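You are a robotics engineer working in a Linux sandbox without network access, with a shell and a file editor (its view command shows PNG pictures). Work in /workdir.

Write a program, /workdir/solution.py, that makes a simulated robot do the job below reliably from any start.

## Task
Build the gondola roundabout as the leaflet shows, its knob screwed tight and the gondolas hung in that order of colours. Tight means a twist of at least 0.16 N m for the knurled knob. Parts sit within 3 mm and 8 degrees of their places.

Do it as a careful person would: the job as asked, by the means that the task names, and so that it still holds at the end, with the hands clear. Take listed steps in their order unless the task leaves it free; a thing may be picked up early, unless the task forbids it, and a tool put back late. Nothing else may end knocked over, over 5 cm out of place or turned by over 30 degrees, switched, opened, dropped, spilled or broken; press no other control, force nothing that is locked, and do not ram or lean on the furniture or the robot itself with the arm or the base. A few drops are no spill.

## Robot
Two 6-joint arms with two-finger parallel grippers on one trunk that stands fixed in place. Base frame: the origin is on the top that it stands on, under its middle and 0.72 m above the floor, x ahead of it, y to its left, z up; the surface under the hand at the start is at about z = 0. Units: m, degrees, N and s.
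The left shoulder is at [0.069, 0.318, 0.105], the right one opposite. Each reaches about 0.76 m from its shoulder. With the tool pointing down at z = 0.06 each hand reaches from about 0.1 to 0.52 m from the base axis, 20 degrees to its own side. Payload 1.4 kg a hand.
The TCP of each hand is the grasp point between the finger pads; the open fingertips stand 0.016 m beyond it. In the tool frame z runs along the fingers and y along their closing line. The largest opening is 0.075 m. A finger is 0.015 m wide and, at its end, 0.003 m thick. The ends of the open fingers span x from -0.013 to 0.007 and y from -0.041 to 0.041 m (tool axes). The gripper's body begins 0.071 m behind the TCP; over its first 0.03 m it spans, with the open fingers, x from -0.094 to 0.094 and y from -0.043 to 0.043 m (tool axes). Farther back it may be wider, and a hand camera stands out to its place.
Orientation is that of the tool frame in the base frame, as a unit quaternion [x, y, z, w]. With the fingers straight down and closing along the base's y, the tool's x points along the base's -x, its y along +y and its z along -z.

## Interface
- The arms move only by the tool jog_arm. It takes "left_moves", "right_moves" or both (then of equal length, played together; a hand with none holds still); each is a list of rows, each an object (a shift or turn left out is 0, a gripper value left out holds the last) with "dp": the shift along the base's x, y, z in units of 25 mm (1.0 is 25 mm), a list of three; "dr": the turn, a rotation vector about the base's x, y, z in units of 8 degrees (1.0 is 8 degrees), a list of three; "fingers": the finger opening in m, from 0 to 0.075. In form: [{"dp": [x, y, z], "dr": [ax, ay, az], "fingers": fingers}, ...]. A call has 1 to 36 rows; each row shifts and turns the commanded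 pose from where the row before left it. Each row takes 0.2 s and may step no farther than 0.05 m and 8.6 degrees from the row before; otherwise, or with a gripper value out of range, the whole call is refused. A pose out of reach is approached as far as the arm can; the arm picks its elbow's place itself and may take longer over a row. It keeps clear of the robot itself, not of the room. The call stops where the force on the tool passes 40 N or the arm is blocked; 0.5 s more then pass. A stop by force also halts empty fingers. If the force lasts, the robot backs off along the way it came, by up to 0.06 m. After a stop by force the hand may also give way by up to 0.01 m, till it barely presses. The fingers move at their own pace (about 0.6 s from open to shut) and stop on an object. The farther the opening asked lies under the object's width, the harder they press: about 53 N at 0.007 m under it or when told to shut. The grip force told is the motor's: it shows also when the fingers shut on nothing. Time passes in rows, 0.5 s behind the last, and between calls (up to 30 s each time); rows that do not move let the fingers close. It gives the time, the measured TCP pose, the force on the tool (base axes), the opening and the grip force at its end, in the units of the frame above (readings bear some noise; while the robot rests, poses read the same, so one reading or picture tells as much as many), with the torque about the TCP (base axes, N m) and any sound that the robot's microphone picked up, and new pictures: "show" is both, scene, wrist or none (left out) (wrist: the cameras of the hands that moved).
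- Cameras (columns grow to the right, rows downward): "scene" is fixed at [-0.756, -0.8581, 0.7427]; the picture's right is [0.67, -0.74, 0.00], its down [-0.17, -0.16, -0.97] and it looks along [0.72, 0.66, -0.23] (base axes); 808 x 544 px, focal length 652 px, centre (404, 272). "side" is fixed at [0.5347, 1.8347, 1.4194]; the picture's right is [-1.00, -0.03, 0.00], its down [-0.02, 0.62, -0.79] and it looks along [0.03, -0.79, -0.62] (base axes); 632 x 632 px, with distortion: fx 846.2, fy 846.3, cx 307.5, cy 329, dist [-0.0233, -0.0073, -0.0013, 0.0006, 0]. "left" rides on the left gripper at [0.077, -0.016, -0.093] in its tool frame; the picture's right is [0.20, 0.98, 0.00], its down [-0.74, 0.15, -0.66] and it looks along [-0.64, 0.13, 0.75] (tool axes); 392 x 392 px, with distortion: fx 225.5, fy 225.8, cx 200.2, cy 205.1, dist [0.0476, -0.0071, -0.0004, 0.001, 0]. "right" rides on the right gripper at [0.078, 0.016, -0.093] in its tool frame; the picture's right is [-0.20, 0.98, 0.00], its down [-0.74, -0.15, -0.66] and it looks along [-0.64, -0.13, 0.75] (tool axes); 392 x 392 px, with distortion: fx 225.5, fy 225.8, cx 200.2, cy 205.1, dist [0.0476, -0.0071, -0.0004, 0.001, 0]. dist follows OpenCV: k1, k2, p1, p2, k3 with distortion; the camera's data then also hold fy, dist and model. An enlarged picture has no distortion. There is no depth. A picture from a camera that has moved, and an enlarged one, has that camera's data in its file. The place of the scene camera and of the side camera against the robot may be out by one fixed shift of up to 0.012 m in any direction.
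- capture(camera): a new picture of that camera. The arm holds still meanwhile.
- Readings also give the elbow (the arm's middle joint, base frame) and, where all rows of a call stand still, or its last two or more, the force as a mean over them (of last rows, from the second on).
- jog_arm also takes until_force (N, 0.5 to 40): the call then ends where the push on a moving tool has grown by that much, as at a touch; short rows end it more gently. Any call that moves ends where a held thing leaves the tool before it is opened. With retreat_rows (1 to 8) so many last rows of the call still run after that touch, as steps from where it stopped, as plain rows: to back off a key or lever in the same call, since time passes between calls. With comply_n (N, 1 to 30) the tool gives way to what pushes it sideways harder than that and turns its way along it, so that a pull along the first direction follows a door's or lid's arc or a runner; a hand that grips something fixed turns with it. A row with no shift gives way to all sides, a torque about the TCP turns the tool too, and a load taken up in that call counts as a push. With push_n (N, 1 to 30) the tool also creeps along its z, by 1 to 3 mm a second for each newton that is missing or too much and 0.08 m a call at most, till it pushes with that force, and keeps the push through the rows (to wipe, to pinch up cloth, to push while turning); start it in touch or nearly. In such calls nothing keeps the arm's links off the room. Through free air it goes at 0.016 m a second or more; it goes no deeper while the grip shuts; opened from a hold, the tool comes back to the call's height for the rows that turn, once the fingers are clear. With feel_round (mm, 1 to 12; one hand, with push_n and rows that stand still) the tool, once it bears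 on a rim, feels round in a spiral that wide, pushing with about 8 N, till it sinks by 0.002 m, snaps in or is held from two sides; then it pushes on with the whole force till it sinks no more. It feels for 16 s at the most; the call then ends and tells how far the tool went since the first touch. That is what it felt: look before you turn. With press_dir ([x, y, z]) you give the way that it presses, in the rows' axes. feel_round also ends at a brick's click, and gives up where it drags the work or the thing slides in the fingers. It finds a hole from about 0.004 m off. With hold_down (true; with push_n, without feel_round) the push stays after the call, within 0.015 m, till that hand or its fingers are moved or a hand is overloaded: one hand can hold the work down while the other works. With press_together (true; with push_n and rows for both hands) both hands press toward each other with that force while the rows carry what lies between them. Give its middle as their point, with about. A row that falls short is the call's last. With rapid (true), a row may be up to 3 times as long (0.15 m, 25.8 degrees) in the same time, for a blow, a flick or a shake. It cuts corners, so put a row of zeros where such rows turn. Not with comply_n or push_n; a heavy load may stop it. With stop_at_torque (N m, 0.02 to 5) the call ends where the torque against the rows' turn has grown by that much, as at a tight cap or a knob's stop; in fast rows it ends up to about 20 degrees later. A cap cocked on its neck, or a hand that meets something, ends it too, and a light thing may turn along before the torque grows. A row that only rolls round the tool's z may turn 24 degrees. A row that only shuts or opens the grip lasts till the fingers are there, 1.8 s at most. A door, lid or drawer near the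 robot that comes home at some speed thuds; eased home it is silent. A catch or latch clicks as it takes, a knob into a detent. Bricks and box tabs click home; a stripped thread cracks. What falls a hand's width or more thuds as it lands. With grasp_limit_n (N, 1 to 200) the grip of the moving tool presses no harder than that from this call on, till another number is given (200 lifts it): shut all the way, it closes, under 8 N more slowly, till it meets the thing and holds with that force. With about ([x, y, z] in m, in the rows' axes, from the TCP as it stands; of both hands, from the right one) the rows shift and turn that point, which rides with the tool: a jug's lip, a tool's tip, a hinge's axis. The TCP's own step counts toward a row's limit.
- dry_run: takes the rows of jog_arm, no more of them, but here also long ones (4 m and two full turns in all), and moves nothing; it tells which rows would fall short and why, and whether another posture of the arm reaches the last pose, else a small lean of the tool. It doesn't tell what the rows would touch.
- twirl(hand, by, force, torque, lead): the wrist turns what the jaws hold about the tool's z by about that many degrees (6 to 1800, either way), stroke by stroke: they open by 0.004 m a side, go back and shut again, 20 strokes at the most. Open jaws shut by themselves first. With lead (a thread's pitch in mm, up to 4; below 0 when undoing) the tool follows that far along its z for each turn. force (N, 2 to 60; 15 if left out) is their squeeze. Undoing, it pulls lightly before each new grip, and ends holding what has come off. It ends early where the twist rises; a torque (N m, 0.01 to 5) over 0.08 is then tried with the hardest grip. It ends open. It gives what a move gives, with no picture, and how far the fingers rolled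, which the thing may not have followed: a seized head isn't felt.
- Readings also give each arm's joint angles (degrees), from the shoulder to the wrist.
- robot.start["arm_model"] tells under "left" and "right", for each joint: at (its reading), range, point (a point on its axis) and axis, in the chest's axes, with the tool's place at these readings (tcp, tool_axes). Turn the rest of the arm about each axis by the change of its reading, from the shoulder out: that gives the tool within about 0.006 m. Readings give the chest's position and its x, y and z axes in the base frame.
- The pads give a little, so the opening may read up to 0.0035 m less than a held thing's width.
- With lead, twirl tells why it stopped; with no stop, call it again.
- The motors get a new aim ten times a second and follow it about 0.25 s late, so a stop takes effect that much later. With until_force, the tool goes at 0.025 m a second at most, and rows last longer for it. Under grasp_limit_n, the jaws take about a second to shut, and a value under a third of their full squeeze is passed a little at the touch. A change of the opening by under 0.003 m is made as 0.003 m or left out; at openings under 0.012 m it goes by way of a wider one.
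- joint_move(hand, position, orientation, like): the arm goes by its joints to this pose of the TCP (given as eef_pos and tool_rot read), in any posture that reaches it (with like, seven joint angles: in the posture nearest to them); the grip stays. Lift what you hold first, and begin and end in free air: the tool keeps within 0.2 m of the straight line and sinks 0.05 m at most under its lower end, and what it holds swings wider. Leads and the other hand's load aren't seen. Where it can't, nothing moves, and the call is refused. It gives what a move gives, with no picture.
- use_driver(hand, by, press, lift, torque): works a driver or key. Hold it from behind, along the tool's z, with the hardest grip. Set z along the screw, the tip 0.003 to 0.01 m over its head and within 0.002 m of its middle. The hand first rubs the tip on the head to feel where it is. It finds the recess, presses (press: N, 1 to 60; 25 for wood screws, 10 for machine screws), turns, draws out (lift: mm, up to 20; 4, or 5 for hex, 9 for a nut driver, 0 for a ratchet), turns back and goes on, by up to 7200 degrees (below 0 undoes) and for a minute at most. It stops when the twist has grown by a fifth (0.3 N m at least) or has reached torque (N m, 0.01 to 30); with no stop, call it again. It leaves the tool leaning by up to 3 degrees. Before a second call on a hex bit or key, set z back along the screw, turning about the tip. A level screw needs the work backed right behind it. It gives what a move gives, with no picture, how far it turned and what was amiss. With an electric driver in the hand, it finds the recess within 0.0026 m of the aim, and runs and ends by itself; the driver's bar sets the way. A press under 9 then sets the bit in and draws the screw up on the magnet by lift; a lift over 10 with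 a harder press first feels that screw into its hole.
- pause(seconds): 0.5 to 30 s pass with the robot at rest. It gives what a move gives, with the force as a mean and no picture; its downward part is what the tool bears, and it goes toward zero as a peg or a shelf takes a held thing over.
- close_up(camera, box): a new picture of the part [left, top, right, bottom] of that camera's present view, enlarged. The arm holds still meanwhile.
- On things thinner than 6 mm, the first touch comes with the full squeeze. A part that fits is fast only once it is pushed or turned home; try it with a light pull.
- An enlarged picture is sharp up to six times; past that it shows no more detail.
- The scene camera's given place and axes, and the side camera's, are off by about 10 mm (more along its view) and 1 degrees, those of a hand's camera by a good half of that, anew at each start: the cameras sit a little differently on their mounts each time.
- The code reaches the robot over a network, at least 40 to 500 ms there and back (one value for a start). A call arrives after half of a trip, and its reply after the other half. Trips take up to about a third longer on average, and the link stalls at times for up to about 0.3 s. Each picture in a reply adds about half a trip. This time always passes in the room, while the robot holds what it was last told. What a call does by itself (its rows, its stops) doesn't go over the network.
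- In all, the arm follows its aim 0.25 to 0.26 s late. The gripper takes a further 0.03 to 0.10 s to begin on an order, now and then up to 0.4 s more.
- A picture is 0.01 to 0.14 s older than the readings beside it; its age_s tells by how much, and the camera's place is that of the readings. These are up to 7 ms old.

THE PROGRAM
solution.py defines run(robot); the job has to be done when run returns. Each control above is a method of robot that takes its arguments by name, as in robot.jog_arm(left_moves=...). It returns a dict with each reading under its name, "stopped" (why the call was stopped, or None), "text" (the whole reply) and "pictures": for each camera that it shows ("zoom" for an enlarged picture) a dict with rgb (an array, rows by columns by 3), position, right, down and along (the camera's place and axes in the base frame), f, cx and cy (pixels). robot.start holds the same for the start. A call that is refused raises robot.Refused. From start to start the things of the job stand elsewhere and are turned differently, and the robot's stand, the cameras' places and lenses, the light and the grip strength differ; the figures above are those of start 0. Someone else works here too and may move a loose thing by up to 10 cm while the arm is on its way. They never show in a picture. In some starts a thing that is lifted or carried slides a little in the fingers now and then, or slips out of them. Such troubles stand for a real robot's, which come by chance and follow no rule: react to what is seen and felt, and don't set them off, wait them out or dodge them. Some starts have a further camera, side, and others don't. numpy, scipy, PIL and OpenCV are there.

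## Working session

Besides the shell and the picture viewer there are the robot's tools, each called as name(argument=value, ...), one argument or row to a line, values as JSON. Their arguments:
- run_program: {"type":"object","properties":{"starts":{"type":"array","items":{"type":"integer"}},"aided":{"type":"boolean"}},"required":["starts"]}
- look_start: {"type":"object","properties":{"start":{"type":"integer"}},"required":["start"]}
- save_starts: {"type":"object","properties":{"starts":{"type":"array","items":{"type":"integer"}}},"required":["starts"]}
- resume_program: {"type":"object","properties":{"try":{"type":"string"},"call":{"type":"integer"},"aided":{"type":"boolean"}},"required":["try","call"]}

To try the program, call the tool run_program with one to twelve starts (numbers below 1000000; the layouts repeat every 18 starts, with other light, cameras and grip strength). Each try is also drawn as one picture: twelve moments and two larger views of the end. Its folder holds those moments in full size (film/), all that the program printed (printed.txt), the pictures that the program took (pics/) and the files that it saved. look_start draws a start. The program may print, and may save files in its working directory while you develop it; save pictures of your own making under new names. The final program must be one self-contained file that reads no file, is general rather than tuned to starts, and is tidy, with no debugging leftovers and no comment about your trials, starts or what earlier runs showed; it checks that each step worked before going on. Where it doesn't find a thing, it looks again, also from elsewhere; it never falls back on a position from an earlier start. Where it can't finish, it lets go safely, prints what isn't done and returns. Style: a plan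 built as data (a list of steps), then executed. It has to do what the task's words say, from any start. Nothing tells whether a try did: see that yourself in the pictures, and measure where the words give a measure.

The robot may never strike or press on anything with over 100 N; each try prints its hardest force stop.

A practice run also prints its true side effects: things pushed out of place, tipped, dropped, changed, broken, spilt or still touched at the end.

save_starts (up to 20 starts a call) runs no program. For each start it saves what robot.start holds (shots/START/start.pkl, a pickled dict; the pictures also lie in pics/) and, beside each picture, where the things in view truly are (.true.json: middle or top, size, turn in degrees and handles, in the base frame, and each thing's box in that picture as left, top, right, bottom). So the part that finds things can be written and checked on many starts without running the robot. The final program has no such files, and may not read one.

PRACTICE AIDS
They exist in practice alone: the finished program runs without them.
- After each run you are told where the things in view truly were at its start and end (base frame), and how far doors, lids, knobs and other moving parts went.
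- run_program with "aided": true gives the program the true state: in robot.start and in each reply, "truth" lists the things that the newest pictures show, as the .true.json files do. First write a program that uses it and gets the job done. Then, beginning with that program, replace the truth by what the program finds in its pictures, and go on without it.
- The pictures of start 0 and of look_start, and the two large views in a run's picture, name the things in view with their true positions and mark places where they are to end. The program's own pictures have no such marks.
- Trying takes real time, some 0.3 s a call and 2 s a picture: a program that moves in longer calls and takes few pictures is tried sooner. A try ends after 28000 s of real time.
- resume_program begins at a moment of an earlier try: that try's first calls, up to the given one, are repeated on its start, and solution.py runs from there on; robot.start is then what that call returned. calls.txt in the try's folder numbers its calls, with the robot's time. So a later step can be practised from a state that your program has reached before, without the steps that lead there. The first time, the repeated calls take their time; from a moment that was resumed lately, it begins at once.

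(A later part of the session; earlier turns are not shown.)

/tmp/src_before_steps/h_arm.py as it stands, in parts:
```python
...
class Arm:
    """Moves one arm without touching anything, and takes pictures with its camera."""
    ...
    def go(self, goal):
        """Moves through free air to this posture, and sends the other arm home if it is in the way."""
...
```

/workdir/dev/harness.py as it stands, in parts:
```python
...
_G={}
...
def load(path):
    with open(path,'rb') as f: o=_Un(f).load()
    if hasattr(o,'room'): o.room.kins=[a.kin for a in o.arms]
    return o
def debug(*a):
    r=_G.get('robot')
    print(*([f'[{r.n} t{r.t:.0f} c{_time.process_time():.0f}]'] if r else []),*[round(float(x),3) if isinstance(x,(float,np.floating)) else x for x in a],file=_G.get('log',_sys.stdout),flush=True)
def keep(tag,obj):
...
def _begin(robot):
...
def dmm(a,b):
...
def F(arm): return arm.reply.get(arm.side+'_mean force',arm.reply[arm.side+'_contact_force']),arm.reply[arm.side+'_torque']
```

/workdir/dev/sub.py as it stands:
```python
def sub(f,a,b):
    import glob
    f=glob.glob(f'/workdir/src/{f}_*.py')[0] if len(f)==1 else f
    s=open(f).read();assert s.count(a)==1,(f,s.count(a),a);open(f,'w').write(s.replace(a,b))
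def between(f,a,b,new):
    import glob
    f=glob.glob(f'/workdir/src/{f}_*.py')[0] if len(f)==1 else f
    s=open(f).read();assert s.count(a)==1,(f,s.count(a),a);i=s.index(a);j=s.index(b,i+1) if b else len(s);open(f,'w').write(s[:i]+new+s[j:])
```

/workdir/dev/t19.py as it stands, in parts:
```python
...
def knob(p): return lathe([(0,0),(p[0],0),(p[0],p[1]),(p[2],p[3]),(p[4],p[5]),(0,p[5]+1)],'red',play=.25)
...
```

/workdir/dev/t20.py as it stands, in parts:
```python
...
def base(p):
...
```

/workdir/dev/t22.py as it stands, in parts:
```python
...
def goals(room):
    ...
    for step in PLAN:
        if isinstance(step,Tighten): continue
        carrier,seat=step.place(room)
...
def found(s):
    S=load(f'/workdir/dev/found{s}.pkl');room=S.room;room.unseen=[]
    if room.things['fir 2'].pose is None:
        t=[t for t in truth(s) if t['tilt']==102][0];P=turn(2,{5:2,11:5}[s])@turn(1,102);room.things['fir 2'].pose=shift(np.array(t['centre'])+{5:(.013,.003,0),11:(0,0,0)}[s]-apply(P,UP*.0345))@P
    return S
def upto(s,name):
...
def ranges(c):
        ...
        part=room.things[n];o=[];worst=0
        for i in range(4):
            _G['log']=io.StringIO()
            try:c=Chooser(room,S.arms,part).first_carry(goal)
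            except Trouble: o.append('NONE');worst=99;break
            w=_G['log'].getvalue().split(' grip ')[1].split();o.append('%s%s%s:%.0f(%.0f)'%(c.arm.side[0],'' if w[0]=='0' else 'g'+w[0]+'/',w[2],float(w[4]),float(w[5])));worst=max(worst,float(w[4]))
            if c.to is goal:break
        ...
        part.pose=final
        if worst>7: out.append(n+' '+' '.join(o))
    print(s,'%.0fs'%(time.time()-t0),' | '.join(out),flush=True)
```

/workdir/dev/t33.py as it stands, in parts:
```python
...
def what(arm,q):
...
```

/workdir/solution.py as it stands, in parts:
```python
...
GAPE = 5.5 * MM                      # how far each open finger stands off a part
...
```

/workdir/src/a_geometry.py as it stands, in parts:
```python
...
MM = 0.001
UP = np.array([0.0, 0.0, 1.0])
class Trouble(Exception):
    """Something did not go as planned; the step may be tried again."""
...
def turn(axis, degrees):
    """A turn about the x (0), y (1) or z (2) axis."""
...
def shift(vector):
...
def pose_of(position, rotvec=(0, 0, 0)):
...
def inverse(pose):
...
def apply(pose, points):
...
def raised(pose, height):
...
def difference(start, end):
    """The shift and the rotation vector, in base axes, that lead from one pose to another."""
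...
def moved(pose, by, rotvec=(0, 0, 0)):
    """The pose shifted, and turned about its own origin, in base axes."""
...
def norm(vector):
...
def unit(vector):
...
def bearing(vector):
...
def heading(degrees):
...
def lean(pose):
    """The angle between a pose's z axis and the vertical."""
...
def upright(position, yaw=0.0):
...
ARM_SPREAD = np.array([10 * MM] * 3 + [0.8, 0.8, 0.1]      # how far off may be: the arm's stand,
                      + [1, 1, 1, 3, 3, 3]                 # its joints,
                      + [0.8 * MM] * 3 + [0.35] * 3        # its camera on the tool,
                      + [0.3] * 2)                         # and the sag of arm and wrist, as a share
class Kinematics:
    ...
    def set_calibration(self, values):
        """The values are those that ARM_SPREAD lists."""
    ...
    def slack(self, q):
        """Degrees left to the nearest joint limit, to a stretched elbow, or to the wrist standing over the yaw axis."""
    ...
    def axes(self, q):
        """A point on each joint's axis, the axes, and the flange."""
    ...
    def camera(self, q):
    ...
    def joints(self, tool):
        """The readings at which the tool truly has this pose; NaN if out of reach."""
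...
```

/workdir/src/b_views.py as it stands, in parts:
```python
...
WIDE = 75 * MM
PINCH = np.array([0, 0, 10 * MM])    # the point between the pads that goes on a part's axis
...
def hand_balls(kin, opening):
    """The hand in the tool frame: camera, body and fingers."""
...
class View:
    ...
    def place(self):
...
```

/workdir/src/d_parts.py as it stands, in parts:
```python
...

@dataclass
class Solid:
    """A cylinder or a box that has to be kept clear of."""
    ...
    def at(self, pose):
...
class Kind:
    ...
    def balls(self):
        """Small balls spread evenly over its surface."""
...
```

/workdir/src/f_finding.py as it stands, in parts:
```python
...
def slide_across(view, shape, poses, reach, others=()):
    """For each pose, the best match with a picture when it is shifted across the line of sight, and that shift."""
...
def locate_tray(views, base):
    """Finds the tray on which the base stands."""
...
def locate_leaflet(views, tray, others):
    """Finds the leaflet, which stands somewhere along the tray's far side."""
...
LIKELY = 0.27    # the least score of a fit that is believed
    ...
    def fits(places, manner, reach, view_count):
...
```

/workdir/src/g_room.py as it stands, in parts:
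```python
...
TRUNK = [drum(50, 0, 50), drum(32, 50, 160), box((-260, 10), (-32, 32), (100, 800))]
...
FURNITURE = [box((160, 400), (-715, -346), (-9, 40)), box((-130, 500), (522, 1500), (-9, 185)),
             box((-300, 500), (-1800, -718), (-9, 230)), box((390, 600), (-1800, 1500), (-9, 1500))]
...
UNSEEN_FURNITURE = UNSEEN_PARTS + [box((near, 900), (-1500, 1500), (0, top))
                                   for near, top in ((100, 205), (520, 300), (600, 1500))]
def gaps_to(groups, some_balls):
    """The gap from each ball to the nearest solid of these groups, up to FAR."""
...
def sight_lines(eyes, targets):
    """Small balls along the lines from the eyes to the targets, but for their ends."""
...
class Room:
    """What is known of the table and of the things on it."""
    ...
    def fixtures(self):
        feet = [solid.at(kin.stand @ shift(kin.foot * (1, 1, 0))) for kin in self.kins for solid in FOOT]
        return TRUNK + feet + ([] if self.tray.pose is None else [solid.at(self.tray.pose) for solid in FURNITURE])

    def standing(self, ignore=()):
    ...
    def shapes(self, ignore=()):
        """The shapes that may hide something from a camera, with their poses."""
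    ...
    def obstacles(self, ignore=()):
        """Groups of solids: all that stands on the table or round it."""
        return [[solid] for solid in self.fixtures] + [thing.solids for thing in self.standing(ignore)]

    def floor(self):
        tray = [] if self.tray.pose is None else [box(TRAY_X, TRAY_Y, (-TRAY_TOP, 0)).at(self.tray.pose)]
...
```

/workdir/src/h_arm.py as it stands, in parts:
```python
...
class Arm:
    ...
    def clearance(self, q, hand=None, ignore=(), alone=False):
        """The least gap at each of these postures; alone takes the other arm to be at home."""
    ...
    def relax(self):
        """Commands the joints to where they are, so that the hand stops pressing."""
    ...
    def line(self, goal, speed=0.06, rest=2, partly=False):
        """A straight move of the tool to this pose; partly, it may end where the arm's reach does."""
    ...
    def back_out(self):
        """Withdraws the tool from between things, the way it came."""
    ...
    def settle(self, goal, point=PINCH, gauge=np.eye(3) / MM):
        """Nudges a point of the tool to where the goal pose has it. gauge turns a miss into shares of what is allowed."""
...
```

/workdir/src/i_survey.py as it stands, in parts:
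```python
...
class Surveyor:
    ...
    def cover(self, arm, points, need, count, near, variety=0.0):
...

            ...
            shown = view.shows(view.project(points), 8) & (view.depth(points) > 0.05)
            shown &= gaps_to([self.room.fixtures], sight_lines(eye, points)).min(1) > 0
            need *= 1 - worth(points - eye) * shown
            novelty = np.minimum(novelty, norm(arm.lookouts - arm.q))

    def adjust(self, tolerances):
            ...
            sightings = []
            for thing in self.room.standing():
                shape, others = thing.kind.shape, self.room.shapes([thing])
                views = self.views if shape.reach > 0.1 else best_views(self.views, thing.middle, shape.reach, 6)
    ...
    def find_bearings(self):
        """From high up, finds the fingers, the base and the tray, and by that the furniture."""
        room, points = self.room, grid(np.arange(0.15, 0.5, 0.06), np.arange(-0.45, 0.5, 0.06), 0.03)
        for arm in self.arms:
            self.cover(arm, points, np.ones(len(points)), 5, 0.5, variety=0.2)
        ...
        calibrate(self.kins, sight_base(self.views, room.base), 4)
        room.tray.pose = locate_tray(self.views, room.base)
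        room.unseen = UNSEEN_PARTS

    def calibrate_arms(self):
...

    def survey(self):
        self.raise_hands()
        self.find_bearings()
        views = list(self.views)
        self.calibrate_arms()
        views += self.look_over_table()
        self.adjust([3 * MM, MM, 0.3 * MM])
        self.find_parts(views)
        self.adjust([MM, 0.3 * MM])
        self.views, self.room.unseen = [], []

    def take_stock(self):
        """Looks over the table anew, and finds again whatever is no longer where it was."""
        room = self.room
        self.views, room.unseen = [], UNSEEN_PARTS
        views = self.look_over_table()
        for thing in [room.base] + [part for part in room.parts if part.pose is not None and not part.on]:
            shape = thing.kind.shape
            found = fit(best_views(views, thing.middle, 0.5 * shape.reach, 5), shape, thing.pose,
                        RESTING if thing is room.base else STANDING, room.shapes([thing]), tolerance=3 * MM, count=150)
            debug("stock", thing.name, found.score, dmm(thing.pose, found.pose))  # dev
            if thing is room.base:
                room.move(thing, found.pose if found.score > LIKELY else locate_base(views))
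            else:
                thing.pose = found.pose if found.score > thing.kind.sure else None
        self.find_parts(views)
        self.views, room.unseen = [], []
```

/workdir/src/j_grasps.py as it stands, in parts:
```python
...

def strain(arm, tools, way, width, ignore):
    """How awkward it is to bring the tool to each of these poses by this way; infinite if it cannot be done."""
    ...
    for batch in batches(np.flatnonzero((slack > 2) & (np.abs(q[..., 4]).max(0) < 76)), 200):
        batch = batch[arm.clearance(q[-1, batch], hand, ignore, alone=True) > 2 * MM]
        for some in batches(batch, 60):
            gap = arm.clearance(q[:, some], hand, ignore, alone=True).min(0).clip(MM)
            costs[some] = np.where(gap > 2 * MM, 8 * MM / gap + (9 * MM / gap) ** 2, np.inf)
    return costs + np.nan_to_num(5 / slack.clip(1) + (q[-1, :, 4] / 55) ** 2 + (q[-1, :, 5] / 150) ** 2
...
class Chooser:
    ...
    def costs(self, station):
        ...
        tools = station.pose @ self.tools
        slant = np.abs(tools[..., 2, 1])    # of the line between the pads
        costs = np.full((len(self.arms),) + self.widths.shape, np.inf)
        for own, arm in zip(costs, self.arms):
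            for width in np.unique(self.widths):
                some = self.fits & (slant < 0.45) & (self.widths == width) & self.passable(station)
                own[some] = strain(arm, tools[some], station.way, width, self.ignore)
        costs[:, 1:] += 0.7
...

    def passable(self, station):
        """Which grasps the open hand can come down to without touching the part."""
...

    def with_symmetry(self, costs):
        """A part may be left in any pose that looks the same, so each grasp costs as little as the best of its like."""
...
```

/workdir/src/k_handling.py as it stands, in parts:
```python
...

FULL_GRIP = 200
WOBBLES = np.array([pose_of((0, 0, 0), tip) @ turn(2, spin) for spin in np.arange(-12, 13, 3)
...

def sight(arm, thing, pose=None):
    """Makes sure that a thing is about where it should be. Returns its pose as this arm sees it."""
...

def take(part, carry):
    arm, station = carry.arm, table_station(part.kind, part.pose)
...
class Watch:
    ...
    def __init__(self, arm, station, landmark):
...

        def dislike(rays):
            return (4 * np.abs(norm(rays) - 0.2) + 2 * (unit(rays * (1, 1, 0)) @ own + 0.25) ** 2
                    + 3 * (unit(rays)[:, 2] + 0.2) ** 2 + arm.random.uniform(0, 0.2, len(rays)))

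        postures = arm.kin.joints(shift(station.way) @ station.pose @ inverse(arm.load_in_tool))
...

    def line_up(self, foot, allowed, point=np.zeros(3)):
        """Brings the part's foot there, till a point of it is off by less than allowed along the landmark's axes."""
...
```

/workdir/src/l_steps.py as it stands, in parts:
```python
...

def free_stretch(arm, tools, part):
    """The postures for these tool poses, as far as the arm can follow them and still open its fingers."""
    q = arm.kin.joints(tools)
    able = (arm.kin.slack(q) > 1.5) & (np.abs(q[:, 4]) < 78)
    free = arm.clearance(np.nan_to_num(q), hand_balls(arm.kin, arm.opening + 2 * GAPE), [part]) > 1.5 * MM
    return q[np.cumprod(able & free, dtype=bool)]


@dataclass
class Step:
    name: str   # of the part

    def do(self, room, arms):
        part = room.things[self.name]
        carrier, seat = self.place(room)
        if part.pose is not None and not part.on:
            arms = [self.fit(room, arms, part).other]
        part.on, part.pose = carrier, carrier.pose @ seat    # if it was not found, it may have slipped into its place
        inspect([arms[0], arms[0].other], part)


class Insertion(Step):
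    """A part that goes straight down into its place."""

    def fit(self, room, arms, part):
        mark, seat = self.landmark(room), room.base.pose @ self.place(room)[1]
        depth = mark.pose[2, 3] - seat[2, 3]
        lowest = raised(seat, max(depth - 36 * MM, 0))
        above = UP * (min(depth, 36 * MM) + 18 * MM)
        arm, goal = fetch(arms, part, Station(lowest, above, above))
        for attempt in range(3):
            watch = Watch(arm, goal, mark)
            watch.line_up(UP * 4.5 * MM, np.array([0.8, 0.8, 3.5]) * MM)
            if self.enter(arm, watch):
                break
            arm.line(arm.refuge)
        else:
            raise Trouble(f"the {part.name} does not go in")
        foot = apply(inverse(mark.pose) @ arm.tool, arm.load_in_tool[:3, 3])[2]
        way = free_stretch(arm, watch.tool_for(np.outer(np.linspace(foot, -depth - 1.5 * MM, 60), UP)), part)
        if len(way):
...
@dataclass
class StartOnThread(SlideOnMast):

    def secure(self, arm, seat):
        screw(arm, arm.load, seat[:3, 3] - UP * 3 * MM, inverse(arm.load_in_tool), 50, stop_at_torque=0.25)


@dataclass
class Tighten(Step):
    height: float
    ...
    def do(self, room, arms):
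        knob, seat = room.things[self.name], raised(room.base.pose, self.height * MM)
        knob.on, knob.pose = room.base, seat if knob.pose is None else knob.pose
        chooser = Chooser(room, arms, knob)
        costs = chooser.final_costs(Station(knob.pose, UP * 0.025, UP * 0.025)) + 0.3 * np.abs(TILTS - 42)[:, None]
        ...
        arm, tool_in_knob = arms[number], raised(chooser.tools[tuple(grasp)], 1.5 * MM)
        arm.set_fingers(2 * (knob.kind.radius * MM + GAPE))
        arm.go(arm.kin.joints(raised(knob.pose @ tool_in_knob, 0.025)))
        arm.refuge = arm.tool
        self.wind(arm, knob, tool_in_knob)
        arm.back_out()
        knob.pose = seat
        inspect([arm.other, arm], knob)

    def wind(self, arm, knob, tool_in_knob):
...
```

```bash
cd /workdir/dev && cat > e3.py <<'EOF'
from sub import *
between('j','''    def passable(self, station):''','''    def with_symmetry''','')
sub('j','''            for width in np.unique(self.widths):
                some = self.fits & (slant < 0.45) & (self.widths == width) & self.passable(station)
''','''            for width in np.unique(self.widths[self.widths > thinnest]):
                some = self.fits & (slant < 0.45) & (self.widths == width)
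''')
sub('j','''        slant = np.abs(tools[..., 2, 1])    # of the line between the pads
''','''        slant = np.abs(tools[..., 2, 1])                    # of the line between the pads
        thinnest = 8.5 * MM * (lean(station.pose) < 45)     # a peg's stem can be got at only while it lies
''')
between('k','''FULL_GRIP = 200''','''def sight(''','''FULL_GRIP, LIGHT_GRIP = 200, 8


def variants(shape, pose, spins, tip):
    """The pose spun about its middle by each of these angles, both upright and tipped to all sides."""
    tips = [pose_of((0, 0, 0), rotvec) for rotvec in [(0, 0, 0), *(tip * heading(np.arange(0, 360, 60)))]]
    turns = (tips @ turn(2, np.array(spins)[:, None])).reshape(-1, 4, 4)
    return upright(apply(pose, shape.middle), bearing(pose[:3, 0])) @ turns @ shift(-shape.middle)


def wobbled(shape, pose):
    return variants(shape, pose, np.arange(-18, 19, 3), 3)


''')
between('k','''def take(part, carry):''','''@dataclass
class Landmark''','''def take(carry):
    part, arm, station = carry.part, carry.arm, carry.start
    opening = opening_for(arm, part.pose @ carry.tool_in_part, carry.width, [part])
    arm.set_fingers(opening)
    arm.go(arm.kin.joints(shift(station.empty) @ part.pose @ carry.tool_in_part))
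    part.pose, arm.way_in = sight(arm, part), [arm.tool]
    tool = part.pose @ carry.tool_in_part
    if opening < carry.width + 2 * GAPES[0]:
        arm.line(shift(0.6 * station.empty) @ tool, 0.04)
        arm.settle(shift(0.6 * station.empty) @ tool, gauge=np.diag([1, 1, 0.3]) / (1.5 * MM))
    arm.line(tool, 0.04)
    debug("down", dmm(tool, arm.tool), opening)  # dev
    arm.settle(tool)
    arm.set_fingers(0.0, grasp_limit_n=FULL_GRIP)
    debug("gripped", arm.opening, carry.width, arm.reply[arm.side + "_gripper_force"], dmm(tool, arm.tool))  # dev
    if not 0.75 * carry.width - 2.5 * MM < arm.opening < carry.width + 4 * MM:
        arm.set_fingers(opening)
        raise Trouble(f"the fingers did not close on the {part.name}")
    in_tool = inverse(arm.tool) @ part.pose
    in_tool[1, 3] -= apply(in_tool @ carry.tool_in_part, PINCH)[1]    # the fingers centre it
    arm.load, arm.load_in_tool, arm.way_in = part, in_tool, station.way_in(arm.tool)
    part.pose = part.on = None
    arm.back_out()


def deliver(arm, station):
    """Brings the held part to the start of its way into a station. Returns the station, turned as suits the arm."""
    spins = turn(2, np.arange(0, 360, arm.load.kind.shape.period or 5))
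    tools = station.pose @ spins @ inverse(arm.load_in_tool)
    costs = strain(arm, tools, station.way, arm.opening, [], least_gap=0.5 * MM)
    if np.isinf(costs.min()):
        raise Trouble(f"the {arm.load.name} cannot be brought there as it is held")
    arm.go(arm.kin.joints(shift(station.laden) @ tools[costs.argmin()]))
    return replace(station, pose=station.pose @ spins[costs.argmin()])


def let_go(arm, pose, refuge, on=None):
    """Leaves the held part, which comes to rest in this pose, and withdraws the tool to refuge."""
    arm.relax()
    arm.set_fingers(opening_for(arm, arm.tool, arm.opening + MM, []), grasp_limit_n=FULL_GRIP)
    arm.load.pose, arm.load.on = pose, on
    arm.load, arm.way_in = None, [refuge]
    arm.back_out()


def set_down(arm, station):
    tool, arm.way_in = station.pose @ inverse(arm.load_in_tool), [arm.tool]
    arm.line(raised(tool, -2 * MM), 0.03, partly=True)
    debug("set down", dmm(tool, arm.tool), arm.reply[arm.side + "_contact_force"])  # dev
    let_go(arm, moved(station.pose, difference(tool, arm.tool)[0] * (1, 1, 0)), shift(station.empty) @ arm.tool)


def put_away(arm):
    """Sets down whatever the arm holds on any free spot: so that it rests well, or else just as it is held."""
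    chooser, kind, held = Chooser(arm.room, [arm], arm.load), arm.load.kind, arm.tool @ arm.load_in_tool
    spots, skin = list(chooser.free_spots(10)), apply(held, kind.balls[:, :3])
    bottom = np.r_[skin.mean(0)[:2], skin[:, 2].min()]
    for station in ([relay for spot in spots for relay in chooser.relays(spot)]
                    + [table_station(kind, shift(spot - bottom) @ held) for spot in spots]):
        with suppress(Trouble):
            if arm.load:
                set_down(arm, deliver(arm, station))
    if arm.load:
        raise Trouble(f"the {arm.load.name} could not be set down")


def fetch(arms, part, goal):
    """Brings a part to the start of its way into the goal. Returns the arm that holds it, and the goal as turned."""
    for _ in range(7):
        carry = next_carry(arms[0].room, arms, part, goal)
        take(carry)
        station = deliver(carry.arm, carry.end)
        if carry.end is goal:
            return carry.arm, station
        set_down(carry.arm, station)
    raise Trouble(f"the {part.name} could not be brought to its place")


''')
sub('j','def strain(arm, tools, way, width, ignore):','def strain(arm, tools, way, width, ignore, least_gap=2 * MM):')
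sub('j','alone=True) > 2 * MM]','alone=True) > least_gap]')
sub('j','.min(0).clip(MM)','.min(0).clip(least_gap)')
sub('j','np.where(gap > 2 * MM, 8','np.where(gap > least_gap, 8')
sub('k','''        def dislike(rays):
            return (4 * np.abs(norm(rays) - 0.2) + 2 * (unit(rays * (1, 1, 0)) @ own + 0.25) ** 2
                    + 3 * (unit(rays)[:, 2] + 0.2) ** 2 + arm.random.uniform(0, 0.2, len(rays)))
''','''        steepest = 7.5 / self.part.kind.radius    # the slope from which the part hides what is under it

        def dislike(rays):
            slope = -unit(rays)[:, 2]
            return (4 * np.abs(norm(rays) - 0.2) + 2 * (unit(rays * (1, 1, 0)) @ own + 0.25) ** 2
                    + 3 * (slope - 0.2) ** 2 + np.clip(6 * (slope - steepest), 0, 0.6))
''')
between('k','''    def line_up(self, foot''',None,'''    def line_up(self, foot, allowed, point=np.zeros(3), guided=False):
        """Brings the part's foot there, till a point of it is off by less than allowed along the landmark's axes.

        A guided part runs in a slot, so it is neither turned nor moved along the landmark's y.
        """
        arm = self.arm
        for leeway in np.linspace(0.8, 1.7, 10).clip(1):
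            miss = (self.measure(point) - foot - point) * (1, not guided, 1)
            goal = moved(arm.tool, -self.mark.pose[:3, :3] @ miss) if guided else self.tool_for(foot)
            skew = norm(difference(arm.tool, goal)[1])
            debug("  miss", miss / MM, skew)  # dev
            if norm(miss / allowed) < leeway and skew < (3 if self.part.kind.steady else 2) * leeway:
                return
            if norm(miss) > 3 * MM or skew > 2:
                arm.line(goal, 0.025)
            arm.settle(goal, apply(arm.load_in_tool, point), 1.6 * (self.mark.pose[:3, :3] / allowed).T)
        raise Trouble(f"the {self.part.name} could not be lined up")


def inspect(arms, part, seat):
    """Returns the pose of a part that should be at this seat on its carrier. One that may lean is seen from two sides."""
    room, carrier, kind, pose = arms[0].room, part.on, part.kind, part.on.pose @ seat
    middle, others = apply(pose, kind.shape.middle), room.shapes([part])
    targets = np.r_[[middle], apply(carrier.pose, heading(np.arange(0, 360, 90)) * 0.07)]
    poses = variants(kind.shape, pose, [0], kind.play) if kind.play else wobbled(kind.shape, pose) if kind.wobbles else [pose]
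    views, slides, tried = [], [], []

    def dislike(rays):
        return (4 * np.abs(norm(rays) - 0.24) + 2 * (unit(rays)[:, 2] + 0.3) ** 2
                + 2 * sum((unit(rays) @ ray) ** 4 for ray in tried))

    for arm in arms * 3:
        with suppress(Trouble):
            if len(views) <= bool(kind.play) and arm.face(targets, 0.035, dislike, ignore=[part, room.base]):
                tried.append(unit(middle - arm.kin.camera(arm.q)[:3, 3]))
                as_seen = sight(arm, carrier) @ inverse(carrier.pose)
                view = arm.look(apply(as_seen, middle), kind.shape.reach + 0.012)
                view.pose = inverse(as_seen) @ view.pose
                scores, shifts = slide_across(view, kind.shape, poses, 8 * MM, others)
                alone = fit([view], kind.shape, shift(shifts[scores.argmax()]) @ poses[scores.argmax()], FITTED, others)
                debug("glance", arm.side, alone.score, alone.shown, dmm(pose, alone.pose), tried[-1])  # dev
                if alone.score > LIKELY:
                    views.append(view)
                    slides.append(alone.pose)
    if not views:
        raise Trouble(f"the {part.name} is not to be seen in its place")
    found = max((fit(views, kind.shape, start, FITTED, others, tolerance=2 * MM) for start in slides), key=lambda one: one.score)
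    keep("inspect " + part.name, (views, pose, found.pose))  # dev
    debug("inspect", part.name, found.score, dmm(pose @ shift(kind.shape.middle), found.pose @ shift(kind.shape.middle)))  # dev
    return found.pose


''')
sub('k','''FULL_GRIP, LIGHT_GRIP = 200, 8
''','''FULL_GRIP, LIGHT_GRIP = 200, 8
FITTED = (2 * MM, 2 * MM, MM, 4, 4, 4)
''')
between('l','''def free_stretch''','''@dataclass
class Plug''','''def free_stretch(arm, tools, part):
    """The postures for these tool poses, as far as the arm can follow them and still open its fingers."""
    q = arm.kin.joints(tools)
    able = (arm.kin.slack(q) > 1.5) & (np.abs(q[:, 4]) < 78)
    free = arm.clearance(np.nan_to_num(q), hand_balls(arm.kin, arm.opening + 2 * GAPES[-1]), [part]) > MM
    return q[np.cumprod(able & free, dtype=bool)]


@dataclass
class Step:
    """Fits a part, unless it is fitted already, and makes sure that it sits well."""
    name: str

    attempts, essential = 7, True

    def do(self, room, arms):
        part, (carrier, seat) = room.things[self.name], self.place(room)
        loose = part.pose is not None and not part.on    # one that was not found may have slipped into its place
        for _ in range(3):
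            last = self.fit(room, arms, part) if loose else arms[0]
            part.on, part.pose = carrier, carrier.pose @ seat
            if any(self.sits_well([arm, arm.other], part, seat) for arm in (last.other, last)):
                return
            loose = part.kind.play > 0
        raise Trouble(f"the {part.name} does not sit well")

    @staticmethod
    def sits_well(arms, part, seat):
        try:
            part.pose = inspect(arms, part, seat)
        except Trouble:
            part.pose = part.on = None
            raise
        middle = shift(part.kind.shape.middle)
        by, rotvec = difference(part.on.pose @ seat @ middle, part.pose @ middle)
        return norm(by) < 3 * MM and norm(rotvec) < 6.5

    def fit(self, room, arms, part):
        """Returns the arm that did it."""
        mark, goal = self.target(room)
        arm, goal = fetch(arms, part, goal)
        for tries_left in (3, 2, 1, 0):
            try:
                arm.way_in = [arm.tool]
                self.put_in(arm, Watch(arm, goal, mark))
                return arm
            except Trouble as trouble:
                debug("RETRY", trouble)  # dev
                if not (arm.load and tries_left):
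                    raise
                print(f"{self}: {trouble}")
                arm.back_out()
                arm.other.shunned.append(arm.other.q)


@dataclass
class Recheck:
    """Makes sure that a part which later steps may have shaken still sits well, and fits it anew if not."""
    step: Step

    attempts, essential = 3, False

    def do(self, room, arms):
        self.step.do(room, arms)


class Insertion(Step):
    """A part that goes straight down into its place."""

    def target(self, room):
        mark, seat = self.landmark(room), room.base.pose @ self.place(room)[1]
        depth = mark.pose[2, 3] - seat[2, 3]
        above = UP * (min(depth, 36 * MM) + 18 * MM)
        return mark, Station(raised(seat, max(depth - 36 * MM, 0)), above, above)

    def put_in(self, arm, watch):
        seat = arm.room.base.pose @ self.place(arm.room)[1]
        watch.line_up(UP * 4.5 * MM, np.array([0.8, 0.8, 3.5]) * MM)
        heights = np.linspace(self.enter(arm, watch), seat[2, 3] - watch.mark.pose[2, 3] - MM, 60)
        way = free_stretch(arm, watch.tool_for(np.outer(heights, UP)), arm.load)
        if len(way):
            arm.line(arm.kin.tool(way[-1]), 0.03, partly=True)
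        debug("low", dmm(seat, arm.tool @ arm.load_in_tool), *F(arm))  # dev
        self.secure(arm, seat)
        let_go(arm, seat, watch.tool_for(UP * 18 * MM), arm.room.base)

    def enter(self, arm, watch):
        """Lowers the part a little, and makes sure that it has gone in. Returns the height of its foot."""
        foot = apply(inverse(watch.mark.pose) @ arm.tool, arm.load_in_tool[:3, 3])
        for beyond in (6 * MM, 9 * MM):
            arm.line(raised(arm.tool, -foot[2] - beyond), 0.015)
            foot = watch.measure()
            debug("entered", foot / MM, *F(arm))  # dev
            if foot[2] < -2.2 * MM and norm(foot[:2]) < 4 * MM:
                return foot[2]
        raise Trouble(f"the {self.name} does not go in")

    def secure(self, arm, seat):
        """What is left to do before the part is let go."""


''')
sub('l','''class StartOnThread(SlideOnMast):

''','''class StartOnThread(SlideOnMast):

    def enter(self, arm, watch):
        """In a light grip the thread can draw the knob straight without shaking the base."""
        arm.set_fingers(0.0, grasp_limit_n=LIGHT_GRIP)
        return super().enter(arm, watch)

''')
sub('l','knob.kind.radius * MM + GAPE))','knob.kind.radius * MM + GAPES[0]))')
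sub('l','''        arm.refuge = arm.tool
''','''        arm.way_in = [arm.tool]
''')
sub('l','''        knob.pose = seat
        inspect([arm.other, arm], knob)
''','''        if not any(self.sits_well([looker, looker.other], knob, seat) for looker in (arm.other, arm)):
            raise Trouble(f"the {knob.name} is not down on the wheel")
''')
sub('l','''room.things[self.name], raised(room.base.pose, self.height * MM)
        knob.on, knob.pose = room.base, seat if knob.pose is None else knob.pose
''','''room.things[self.name], shift(UP * self.height * MM)
        height = self.height * MM if knob.pose is None else knob.pose[2, 3] - room.base.pose[2, 3]
        knob.on, knob.pose = room.base, raised(room.base.pose, height)
''')
between('l','''    def fit(self, room, arms, part):
        wheel, lifted''',None,'''    def target(self, room):
        wheel = room.things["wheel"]
        fork = upright(wheel.pose[:3, 3], bearing(wheel.pose[:3, 0]) - 60 * self.fork)
        return (Landmark(wheel.kind.shape, wheel.pose @ turn(2, -60 * self.fork), wheel, (0.075, 0, -0.005), 0.068),
                Station(fork @ shift(self.SEAT), fork[:3, :3] @ (36 * self.OUT + self.LIFT), UP * 0.025))

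    def put_in(self, arm, watch):
        over_seat = self.SEAT + self.LIFT + 0.4 * self.OUT
        watch.line_up(over_seat + 22 * self.OUT, np.array([2.2, 0.8, 2]) * MM, self.ROD)
        arm.way_in.append(arm.tool)
        miss = self.enter(arm, watch, over_seat)
        arm.line(moved(arm.tool, watch.mark.pose[:3, :3] @ (miss * (-1, -0.5, -1))), 0.015)
        watch.line_up(over_seat - UP * MM, np.array([1.1, 1.5, 2.5]) * MM, self.HEAD, guided=True)
        arm.way_in.append(arm.tool)
        arm.line(moved(arm.tool, UP * MM - self.LIFT), 0.015)
        watch.line_up(self.SEAT, np.array([2.4, 1.5, 2.4]) * MM, self.HEAD, guided=True)
        let_go(arm, watch.mark.pose @ shift(self.SEAT), raised(arm.tool, 0.025), watch.mark.owner)

    def enter(self, arm, watch, over_seat):
        """Moves the rod in between the prongs, and makes sure of it. Returns how far it still is from over its seat."""
        miss = 22 * self.OUT
        for _ in range(2):
            arm.line(moved(arm.tool, watch.mark.pose[:3, 0] * (11 * MM - miss[0])), 0.015)
            miss = watch.measure(self.ROD) - self.ROD - over_seat
            debug("entered", miss / MM, *F(arm))  # dev
            if miss[0] < 15 * MM and abs(miss[1]) < 3 * MM:
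                return miss
        raise Trouble(f"the {self.name} does not go into its fork")


# ---------------------------------------------------------------- the job

PEGS = [
    Plug("blue flag", socket="near right"),
    Plug("red flag", socket="near left"),
    Plug("fir 1", socket="far right"),
    Plug("fir 2", socket="far left"),
]
STACK = [
    SlideOnMast("house", height=21),
    SlideOnMast("roof", height=51),
    SlideOnMast("long sleeve", height=73),
    SlideOnMast("short sleeve", height=109),
    SlideOnMast("ring", height=133),
    SlideOnMast("wheel", height=142, yaw=-90),
    StartOnThread("knob", height=174.5),
    Tighten("knob", height=166, twist=0.16),
]
GONDOLAS = [
    Hang("blue gondola", fork=0),
    Hang("yellow gondola", fork=1),
    Hang("red gondola", fork=2),
    Hang("purple gondola", fork=3),
    Hang("orange gondola", fork=4),
    Hang("green gondola", fork=5),
]
PLAN = [*PEGS, *STACK, *map(Recheck, PEGS), *GONDOLAS, *map(Recheck, PEGS + GONDOLAS[:-1])]


class Builder:

    def __init__(self, robot):
        self.room = Room(dict.fromkeys(step.name for step in PLAN if step.essential))
        self.arms = [Arm(robot, self.room, side) for side in ("left", "right")]
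        self.arms[0].other, self.arms[1].other = self.arms[::-1]
        self.surveyor = Surveyor(self.room, self.arms)

    def clear_hands(self):
        """Withdraws both hands, sets down what they hold, and sends them home."""
        for arm in self.arms:
            with suppress(Trouble):
                arm.back_out()
            arm.way_in = []
            arm.kin.set_calibration(arm.kin.calibration)
        for arm in self.arms:
            if arm.load:
                put_away(arm)
        for arm in self.arms:
            arm.go(arm.home)
            arm.set_fingers(0.0)

    def carry_out(self, step):
        """Tells whether the step could be done. After a failure it clears the hands and takes stock."""
        for arm in self.arms:
            arm.shunned = []
            arm.kin.set_calibration(arm.kin.calibration)
        for attempt in range(step.attempts):
            try:
                debug("=====", step, attempt)  # dev
                keep("step", self)  # dev
                if attempt:
                    self.clear_hands()
                    self.surveyor.take_stock()
                step.do(self.room, self.arms)
                return True
            except Trouble as trouble:
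                debug("TROUBLE", trouble)  # dev
                print(f"{step}: {trouble}")
                for arm in self.arms:
                    arm.shunned.append(arm.q)
        return False

    def build(self, plan):
        """Yields the steps of the plan as they are done."""
        self.surveyor.survey()
        for step in plan:
            if self.carry_out(step):
                yield step
            elif step.essential:
                raise Trouble(f"{step} failed {step.attempts} times")


def run(robot):
    robot = _begin(robot)  # dev
    builder, to_do = Builder(robot), list(PLAN)
    try:
        for step in builder.build(PLAN):
            to_do.remove(step)
    except (Trouble, robot.Refused) as trouble:
        print(f"Giving up: {trouble}")
    for _ in range(2):
        with suppress(Trouble, robot.Refused):
            builder.clear_hands()
            break
    print("\\n".join(f"Not done: {step}" for step in to_do) or "The roundabout is built.")
    keep("end", builder)  # dev
''')
# survey
sub('i','''            shown &= gaps_to([self.room.fixtures], sight_lines(eye, points)).min(1) > 0
''','''            shown &= gaps_to([self.room.fixtures], sight_lines(eye, points)).min(1) > 0
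''')
sub('g','''        return TRUNK + feet + ([] if self.tray.pose is None else [solid.at(self.tray.pose) for solid in FURNITURE])
''','''        furniture = [] if self.leaflet.pose is None else self.leaflet.solids + [solid.at(self.tray.pose) for solid in FURNITURE]
        return TRUNK + feet + furniture
''')
sub('g','''[thing.solids for thing in self.standing(ignore)]

    def floor''','''[thing.solids for thing in self.standing([self.leaflet, *ignore])]

    def floor''')
sub('i','''            for thing in self.room.standing():
''','''            for thing in self.room.standing([self.room.leaflet]):
''')
sub('i','''finds the fingers, the base and the tray, and by that the furniture."""
        room, points = self.room, grid(np.arange(0.15, 0.5, 0.06), np.arange(-0.45, 0.5, 0.06), 0.03)
''','''finds the fingers, the base, the tray and the leaflet, and by that the furniture."""
        room, points = self.room, grid(np.arange(0.15, 0.5, 0.06), np.arange(-0.45, 0.5, 0.06), 0.03)
''')
sub('i','''        room.tray.pose = locate_tray(self.views, room.base)
        room.unseen''','''        room.tray.pose = locate_tray(self.views, room.base)
        room.leaflet.pose = locate_leaflet(self.views, room.tray, room.shapes())
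        room.unseen''')
between('i','''    def survey(self):''','''    def take_stock''','''    def survey(self):
        room = self.room
        self.raise_hands()
        for tries_left in (2, 1, 0):
            try:
                self.find_bearings()
                overviews = list(self.views)
                self.calibrate_arms()
                views = overviews + self.look_over_table()
                self.adjust([3 * MM, MM, 0.3 * MM])
                room.leaflet.pose = locate_leaflet(overviews, room.tray, room.shapes([room.leaflet]))
                self.find_parts(views)
                self.adjust([MM, 0.3 * MM])
                self.views, room.unseen = [], []
                return
            except Trouble as trouble:
                if not tries_left:
                    raise
                print(f"Survey: {trouble}")
                self.start_afresh()

    def start_afresh(self):
        """Forgets what has been found, so that it is looked for from elsewhere."""
        for arm in self.arms:
            arm.shunned += [arm.q] + [view.q for view in self.views if view.kin is arm.kin]
            arm.go(arm.home)
            arm.set_fingers(WIDE)
        for kin in self.kins:
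            kin.set_calibration(np.zeros_like(ARM_SPREAD))
        for thing in self.room.standing():
            thing.pose = None
        self.views, self.room.unseen = [], UNSEEN_FURNITURE

''')
sub('t22.py','''            try:c=Chooser(room,S.arms,part).first_carry(goal)
''','''            try:c=next_carry(room,S.arms,part,goal)
''')
sub('t22.py','''for i in range(4):''','''for i in range(6):''')
between('t22.py','''            w=_G['log']''','''        if worst>7''','''            g=[int(x[0]) for x in np.nonzero((grasps_of(c.part.kind)[0]==c.tool_in_part).all((-1,-2)))]
            o.append('%s%s%s%s:%.0f(%.0f)'%('' if c.part is part else 'ASIDE '+c.part.name+' ',c.arm.side[0],'' if g[0]==0 else 'g%d/'%g[0],TILTS[g[1]],c.cost,Chooser(room,[c.arm],c.part).costs(c.start)[(0,*g)]));worst=max(worst,c.cost)
            if c.end is goal:break
            c.part.pose=c.end.pose
        part.pose=final;part.on=room.base
''')
sub('t22.py','room.unseen=[]\n','room.unseen=[]\n    for a in S.arms: a.shunned=[];a.way_in=[]\n')
sub('t22.py','worst>7','worst>8')
sub('harness.py',"    if hasattr(o,'room'): o.room.kins=[a.kin for a in o.arms]\n","""    if hasattr(o,'room'):
        o.room.kins=[a.kin for a in o.arms]
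        for a in o.arms:
            if not hasattr(a,'shunned'): a.shunned=[];a.way_in=[]
""")
EOF
python e3.py; cd ..; python dev/build.py; cd dev; (timeout 570 python t22.py 0 2 4 6 8 10 12 14 16 > /tmp/a.txt 2>&1 &  timeout 570 python t22.py 1 3 5 7 9 11 13 15 17 > /tmp/b.txt 2>&1; wait); cat /tmp/a.txt /tmp/b.txt | sed 's/ gondola//g'
```

```text
2675 lines
Traceback (most recent call last):
  File "/workdir/dev/t22.py", line 30, in <module>
    for n,(final,goal) in goals(room).items():
                          ~~~~~^^^^^^
  File "/workdir/dev/t22.py", line 8, in goals
    carrier,seat=step.place(room)
                 ^^^^^^^^^^
AttributeError: 'Recheck' object has no attribute 'place'
Traceback (most recent call last):
  File "/workdir/dev/t22.py", line 30, in <module>
    for n,(final,goal) in goals(room).items():
                          ~~~~~^^^^^^
  File "/workdir/dev/t22.py", line 8, in goals
    carrier,seat=step.place(room)
                 ^^^^^^^^^^
AttributeError: 'Recheck' object has no attribute 'place'
```

```bash
cd /workdir/dev; sed -i 's/isinstance(step,Tighten)/isinstance(step,(Tighten,Recheck))/' t22.py; (timeout 570 python t22.py 0 2 4 6 8 10 12 14 16 > /tmp/a.txt 2>&1 &  timeout 570 python t22.py 1 3 5 7 9 11 13 15 17 > /tmp/b.txt 2>&1; wait); cat /tmp/a.txt /tmp/b.txt | sed 's/ gondola//g'
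```

```text
0 66s blue l42:14(0) | red l30:9(1) | purple lg1/126:22(2) r60:15(2) l24:8(0) | green l30:8(2)
2 61s short sleeve r-108:12(2) l90:4(2) | wheel r18:9(1) l48:3(2) | knob r0:10(2) l42:3(1) | blue lg1/114:19(2) r72:12(1) | yellow l30:9(1) | purple lg1/114:21(3) l54:11(2) | green r42:11(0) l24:7(0)
4 82s short sleeve r12:9(1) l42:3(1) | wheel r42:11(1) | knob r6:10(1) l42:3(2) | yellow l30:10(1) | red lg2/120:18(2) l60:9(2) | purple lg2/126:23(2) r60:16(2) l30:10(0) | green r36:11(0) l24:7(0)
6 61s blue l42:9(0) | red lg1/132:19(4) l72:9(2) | purple l36:9(0) | orange lg1/132:20(2) r60:13(2) l24:7(0) | green l36:8(1)
8 54s ring r-12:11(2) l36:3(2) | yellow l36:9(1) | red lg2/120:16(2) l72:8(1) | purple l30:11(0) | green r48:11(0) l18:6(0)
10 57s knob r6:9(1) l36:3(1) | blue l24:8(1) | yellow l48:9(1) | purple l42:14(0) | orange lg1/126:20(2) r60:13(2) l24:7(0) | green r48:11(0) l24:7(0)
12 41s wheel r42:11(1) | knob r-6:10(2) l48:3(1) | yellow l36:10(1) | purple l24:9(1)
14 53s fir 2 l132:23(3) l-48:15(8) | ring r-6:11(2) l42:3(2) | blue l30:8(0) | yellow l30:8(1) | purple l42:14(1)
16 33s blue l24:10(1) | red l24:8(1)
1 72s knob r0:10(1) l30:3(2) | yellow l42:15(0) | purple l36:20(0) | orange lg1/132:21(2) r60:13(2) l18:7(0)
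3 37s knob r-30:11(2) l36:3(2) | blue l30:8(0) | yellow l42:15(1) | purple NONE
5 96s fir 2 NONE | ring r6:10(2) l42:3(2) | knob r-18:11(2) l42:3(2) | yellow l42:15(0) | purple NONE | orange lg1/102:21(2) r60:13(2) l24:7(0)
7 58s short sleeve r-18:20(12) l42:3(1) | wheel r12:9(1) l48:3(1) | knob r0:9(1) l42:3(1) | blue lg1/120:20(2) r72:12(2) | yellow l30:9(1) | purple l24:9(1) | green r42:11(0) l24:7(0)
9 70s blue lg1/120:21(2) r60:14(2) l18:7(0) | yellow l42:15(0) | purple l30:25(0)
11 50s fir 2 NONE | ring r-12:12(2) l36:3(2) | knob r-6:10(2) l36:3(2) | yellow l42:15(0) | purple NONE
13 39s short sleeve r12:9(1) l42:3(1) | wheel r42:11(1) | yellow l24:9(1) | purple l24:8(0) | orange l24:8(1) | green l42:8(1)
15 64s ring r-18:13(3) l36:3(2) | knob r0:10(2) l36:3(2) | yellow l42:14(0) | purple l42:14(1) | orange lg2/108:21(2) r60:14(2) l24:8(0)
17 54s blue lg2/126:29(2) r60:21(2) l42:15(0) | red l24:8(0) | purple l24:8(1)
```

```bash
cd /workdir/dev; cat > t38.py <<'EOF'
from t33 import *
for s,name in ((3,'purple gondola'),(11,'purple gondola'),(1,'yellow gondola'),(10,'purple gondola'),(0,'blue gondola')):
    S,part,goal=upto(s,name);room=S.room;C=Chooser(room,S.arms,part)
    print(s,name,'base',room.base.pose[:3,3],bearing(room.base.pose[:3,0]).round(),'goal',goal.pose[:3,3],ranges(C.costs(goal)))
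    arm=S.arms[0];tools=(goal.pose@C.tools[0]);q=arm.kin.joints(shift(goal.way)[:,None,None]@tools)
    sl=arm.kin.slack(q).min(0);ok=(sl>2)&(np.abs(q[...,4]).max(0)<76)&C.fits[0]
    arm.opening=.0216;arm.other.q=arm.other.home
    R=[]
    for i,j in zip(*np.nonzero(ok)):
        g=arm.clearance(q[:,i,j],None,[part]);R.append((g.min(),i,j,g.argmin()))
    for g,i,j,k in sorted(R,reverse=True)[:4]: print('   gap %.1f tilt %d spin %d way %d slack %.0f'%(g/MM,TILTS[i],SPINS[j],k,sl[i,j]),q[k,i,j].round(),what(arm,q[k,i,j]))
EOF
python t38.py
```

```text
3 purple gondola base [0.267 0.193 0.009] -1.0 goal [0.269 0.269 0.099] ['L g1 -72:10 -66:8 -60:7 -54:7 -48:7 -42:6 -36:5 -30:5 -24:5 -18:5 -12:5 -6:9 30:24 42:12 48:10 54:9 60:10']
   gap 1.5 tilt 18 spin 240 way 4 slack 3 [ -5. -15. 105.  80.  -9.  26.] [('wheel', 1, 73), ('knob', 34, 102)]
   gap 1.4 tilt 72 spin 300 way 4 slack 20 [-49. -41. 139.  57.  67. -55.] [('wheel', 1, 73), ('red gondola', 13, 14)]
   gap 1.3 tilt 24 spin 225 way 4 slack 4 [ -1. -18. 108.  79. -17.  44.] [('wheel', 1, 27), ('knob', 36, 102)]
   gap 1.3 tilt 18 spin 255 way 4 slack 4 [ -6. -16. 106.  78.  -4.  11.] [('wheel', 1, 73), ('knob', 38, 109)]
11 purple gondola base [0.26  0.193 0.009] -0.0 goal [0.261 0.27  0.099] ['L g1 -72:9 -66:8 -60:7 -54:7 -48:6 -42:5 -36:5 -30:5 -24:5 -18:4 -12:4 -6:4 0:4 6:11 30:24 36:6 42:12 48:10 54:9 60:10']
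   gap 1.6 tilt 18 spin 225 way 4 slack 2 [ -5. -17. 106.  80. -12.  37.] [('wheel', 2, 27), ('knob', 32, 102)]
   gap 1.5 tilt 18 spin 240 way 4 slack 5 [ -6. -18. 107.  78.  -8.  22.] [('wheel', 1, 73), ('knob', 34, 102)]
   gap 1.4 tilt 72 spin 300 way 4 slack 18 [-52. -40. 137.  64.  69. -68.] [('wheel', 1, 73), ('red gondola', 13, 14)]
   gap 1.3 tilt 24 spin 225 way 4 slack 6 [ -2. -21. 109.  77. -16.  40.] [('wheel', 1, 27), ('knob', 36, 102)]
1 yellow gondola base [0.257 0.196 0.009] 0.0 goal [0.192 0.157 0.099] ['L g0 30:23 36:18 42:15', 'L g1 -72:16 -66:8 -60:7 -54:7 -48:7 -42:7 -36:6 -30:7 -24:4 -18:4 -12:4 -6:4 0:4 6:8 24:7 30:24 36:5 42:5 48:10 54:9 60:9', 'R g0 30:8 36:8 42:8 48:8 54:8 60:8 66:7', 'R g1 -18:8 24:6 30:3 36:3 42:3 48:3 54:4 60:4 66:4 72:6 78:6 84:6 90:11']
   gap 2.9 tilt 42 spin 150 way 4 slack 3 [-71. -30. 117.  75.  38. -65.] [('wheel', 3, 73), ('tray', 40, -11)]
   gap 2.5 tilt 36 spin 150 way 4 slack 4 [-65. -28. 115.  75.  31. -60.] [('wheel', 2, 73), ('tray', 40, -11)]
   gap 2.1 tilt 30 spin 150 way 4 slack 5 [-59. -26. 112.  76.  25. -55.] [('wheel', 2, 73), ('tray', 40, -11)]
   gap 1.9 tilt 24 spin 150 way 4 slack 4 [-54. -23. 110.  78.  18. -51.] [('wheel', 2, 73), ('knob', 37, 56)]
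10 purple gondola base [0.362 0.198 0.009] 0.0 goal [0.362 0.274 0.099] ['L g0 30:23 36:18 42:13 48:14 54:19 60:26', 'L g1 -72:8 -66:6 -60:5 -54:5 -48:5 -42:5 -36:4 -30:4 -24:3 -18:3 -12:3 -6:3 0:3 6:7 24:7 30:5 36:5 42:5 48:5 54:6 60:7 66:8 72:8']
   gap 2.9 tilt 42 spin 210 way 4 slack 12 [ 10.  -5. 101.  68. -39.  62.] [('wheel', 3, 27), ('tray', 40, -11)]
   gap 2.9 tilt 48 spin 210 way 4 slack 13 [ 13.  -7. 105.  66. -45.  64.] [('wheel', 3, 73), ('tray', 40, -11)]
   gap 2.8 tilt 42 spin 330 way 4 slack 6 [-20.  -0.  96.  76.  40. -79.] [('wheel', 3, 73), ('yellow gondola', 7, 6)]
   gap 2.5 tilt 36 spin 210 way 4 slack 10 [  6.  -3.  98.  71. -33.  60.] [('wheel', 2, 27), ('tray', 40, -11)]
0 blue gondola base [0.309 0.347 0.009] 0.0 goal [0.31  0.271 0.099] ['L g0 36:19 42:14', 'L g1 -66:9 -60:7 -54:7 -48:7 -42:6 -36:5 -30:4 -24:4 -18:4 -12:4 -6:3 0:3 6:6 30:24 36:7 42:13 48:11 54:10', 'R g0 54:9 60:7 66:6 72:6', 'R g1 48:5 54:3 60:3 66:3 72:3 78:3 84:3 90:7']
   gap 2.8 tilt 42 spin 30 way 4 slack 11 [ 12. -16. 110.  71. -40.  64.] [('wheel', 3, 27), ('knob', 13, 70)]
   gap 2.4 tilt 36 spin 30 way 4 slack 10 [  8. -14. 107.  73. -34.  61.] [('wheel', 2, 27), ('knob', 18, 65)]
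   gap 2.0 tilt 30 spin 30 way 4 slack 8 [  4. -12. 104.  75. -28.  58.] [('wheel', 2, 27), ('knob', 23, 65)]
   gap 1.9 tilt 12 spin 120 way 4 slack 3 [ -5.  -4.  95.  79.   5. -37.] [('wheel', 2, 27), ('knob', 32, 56)]
```

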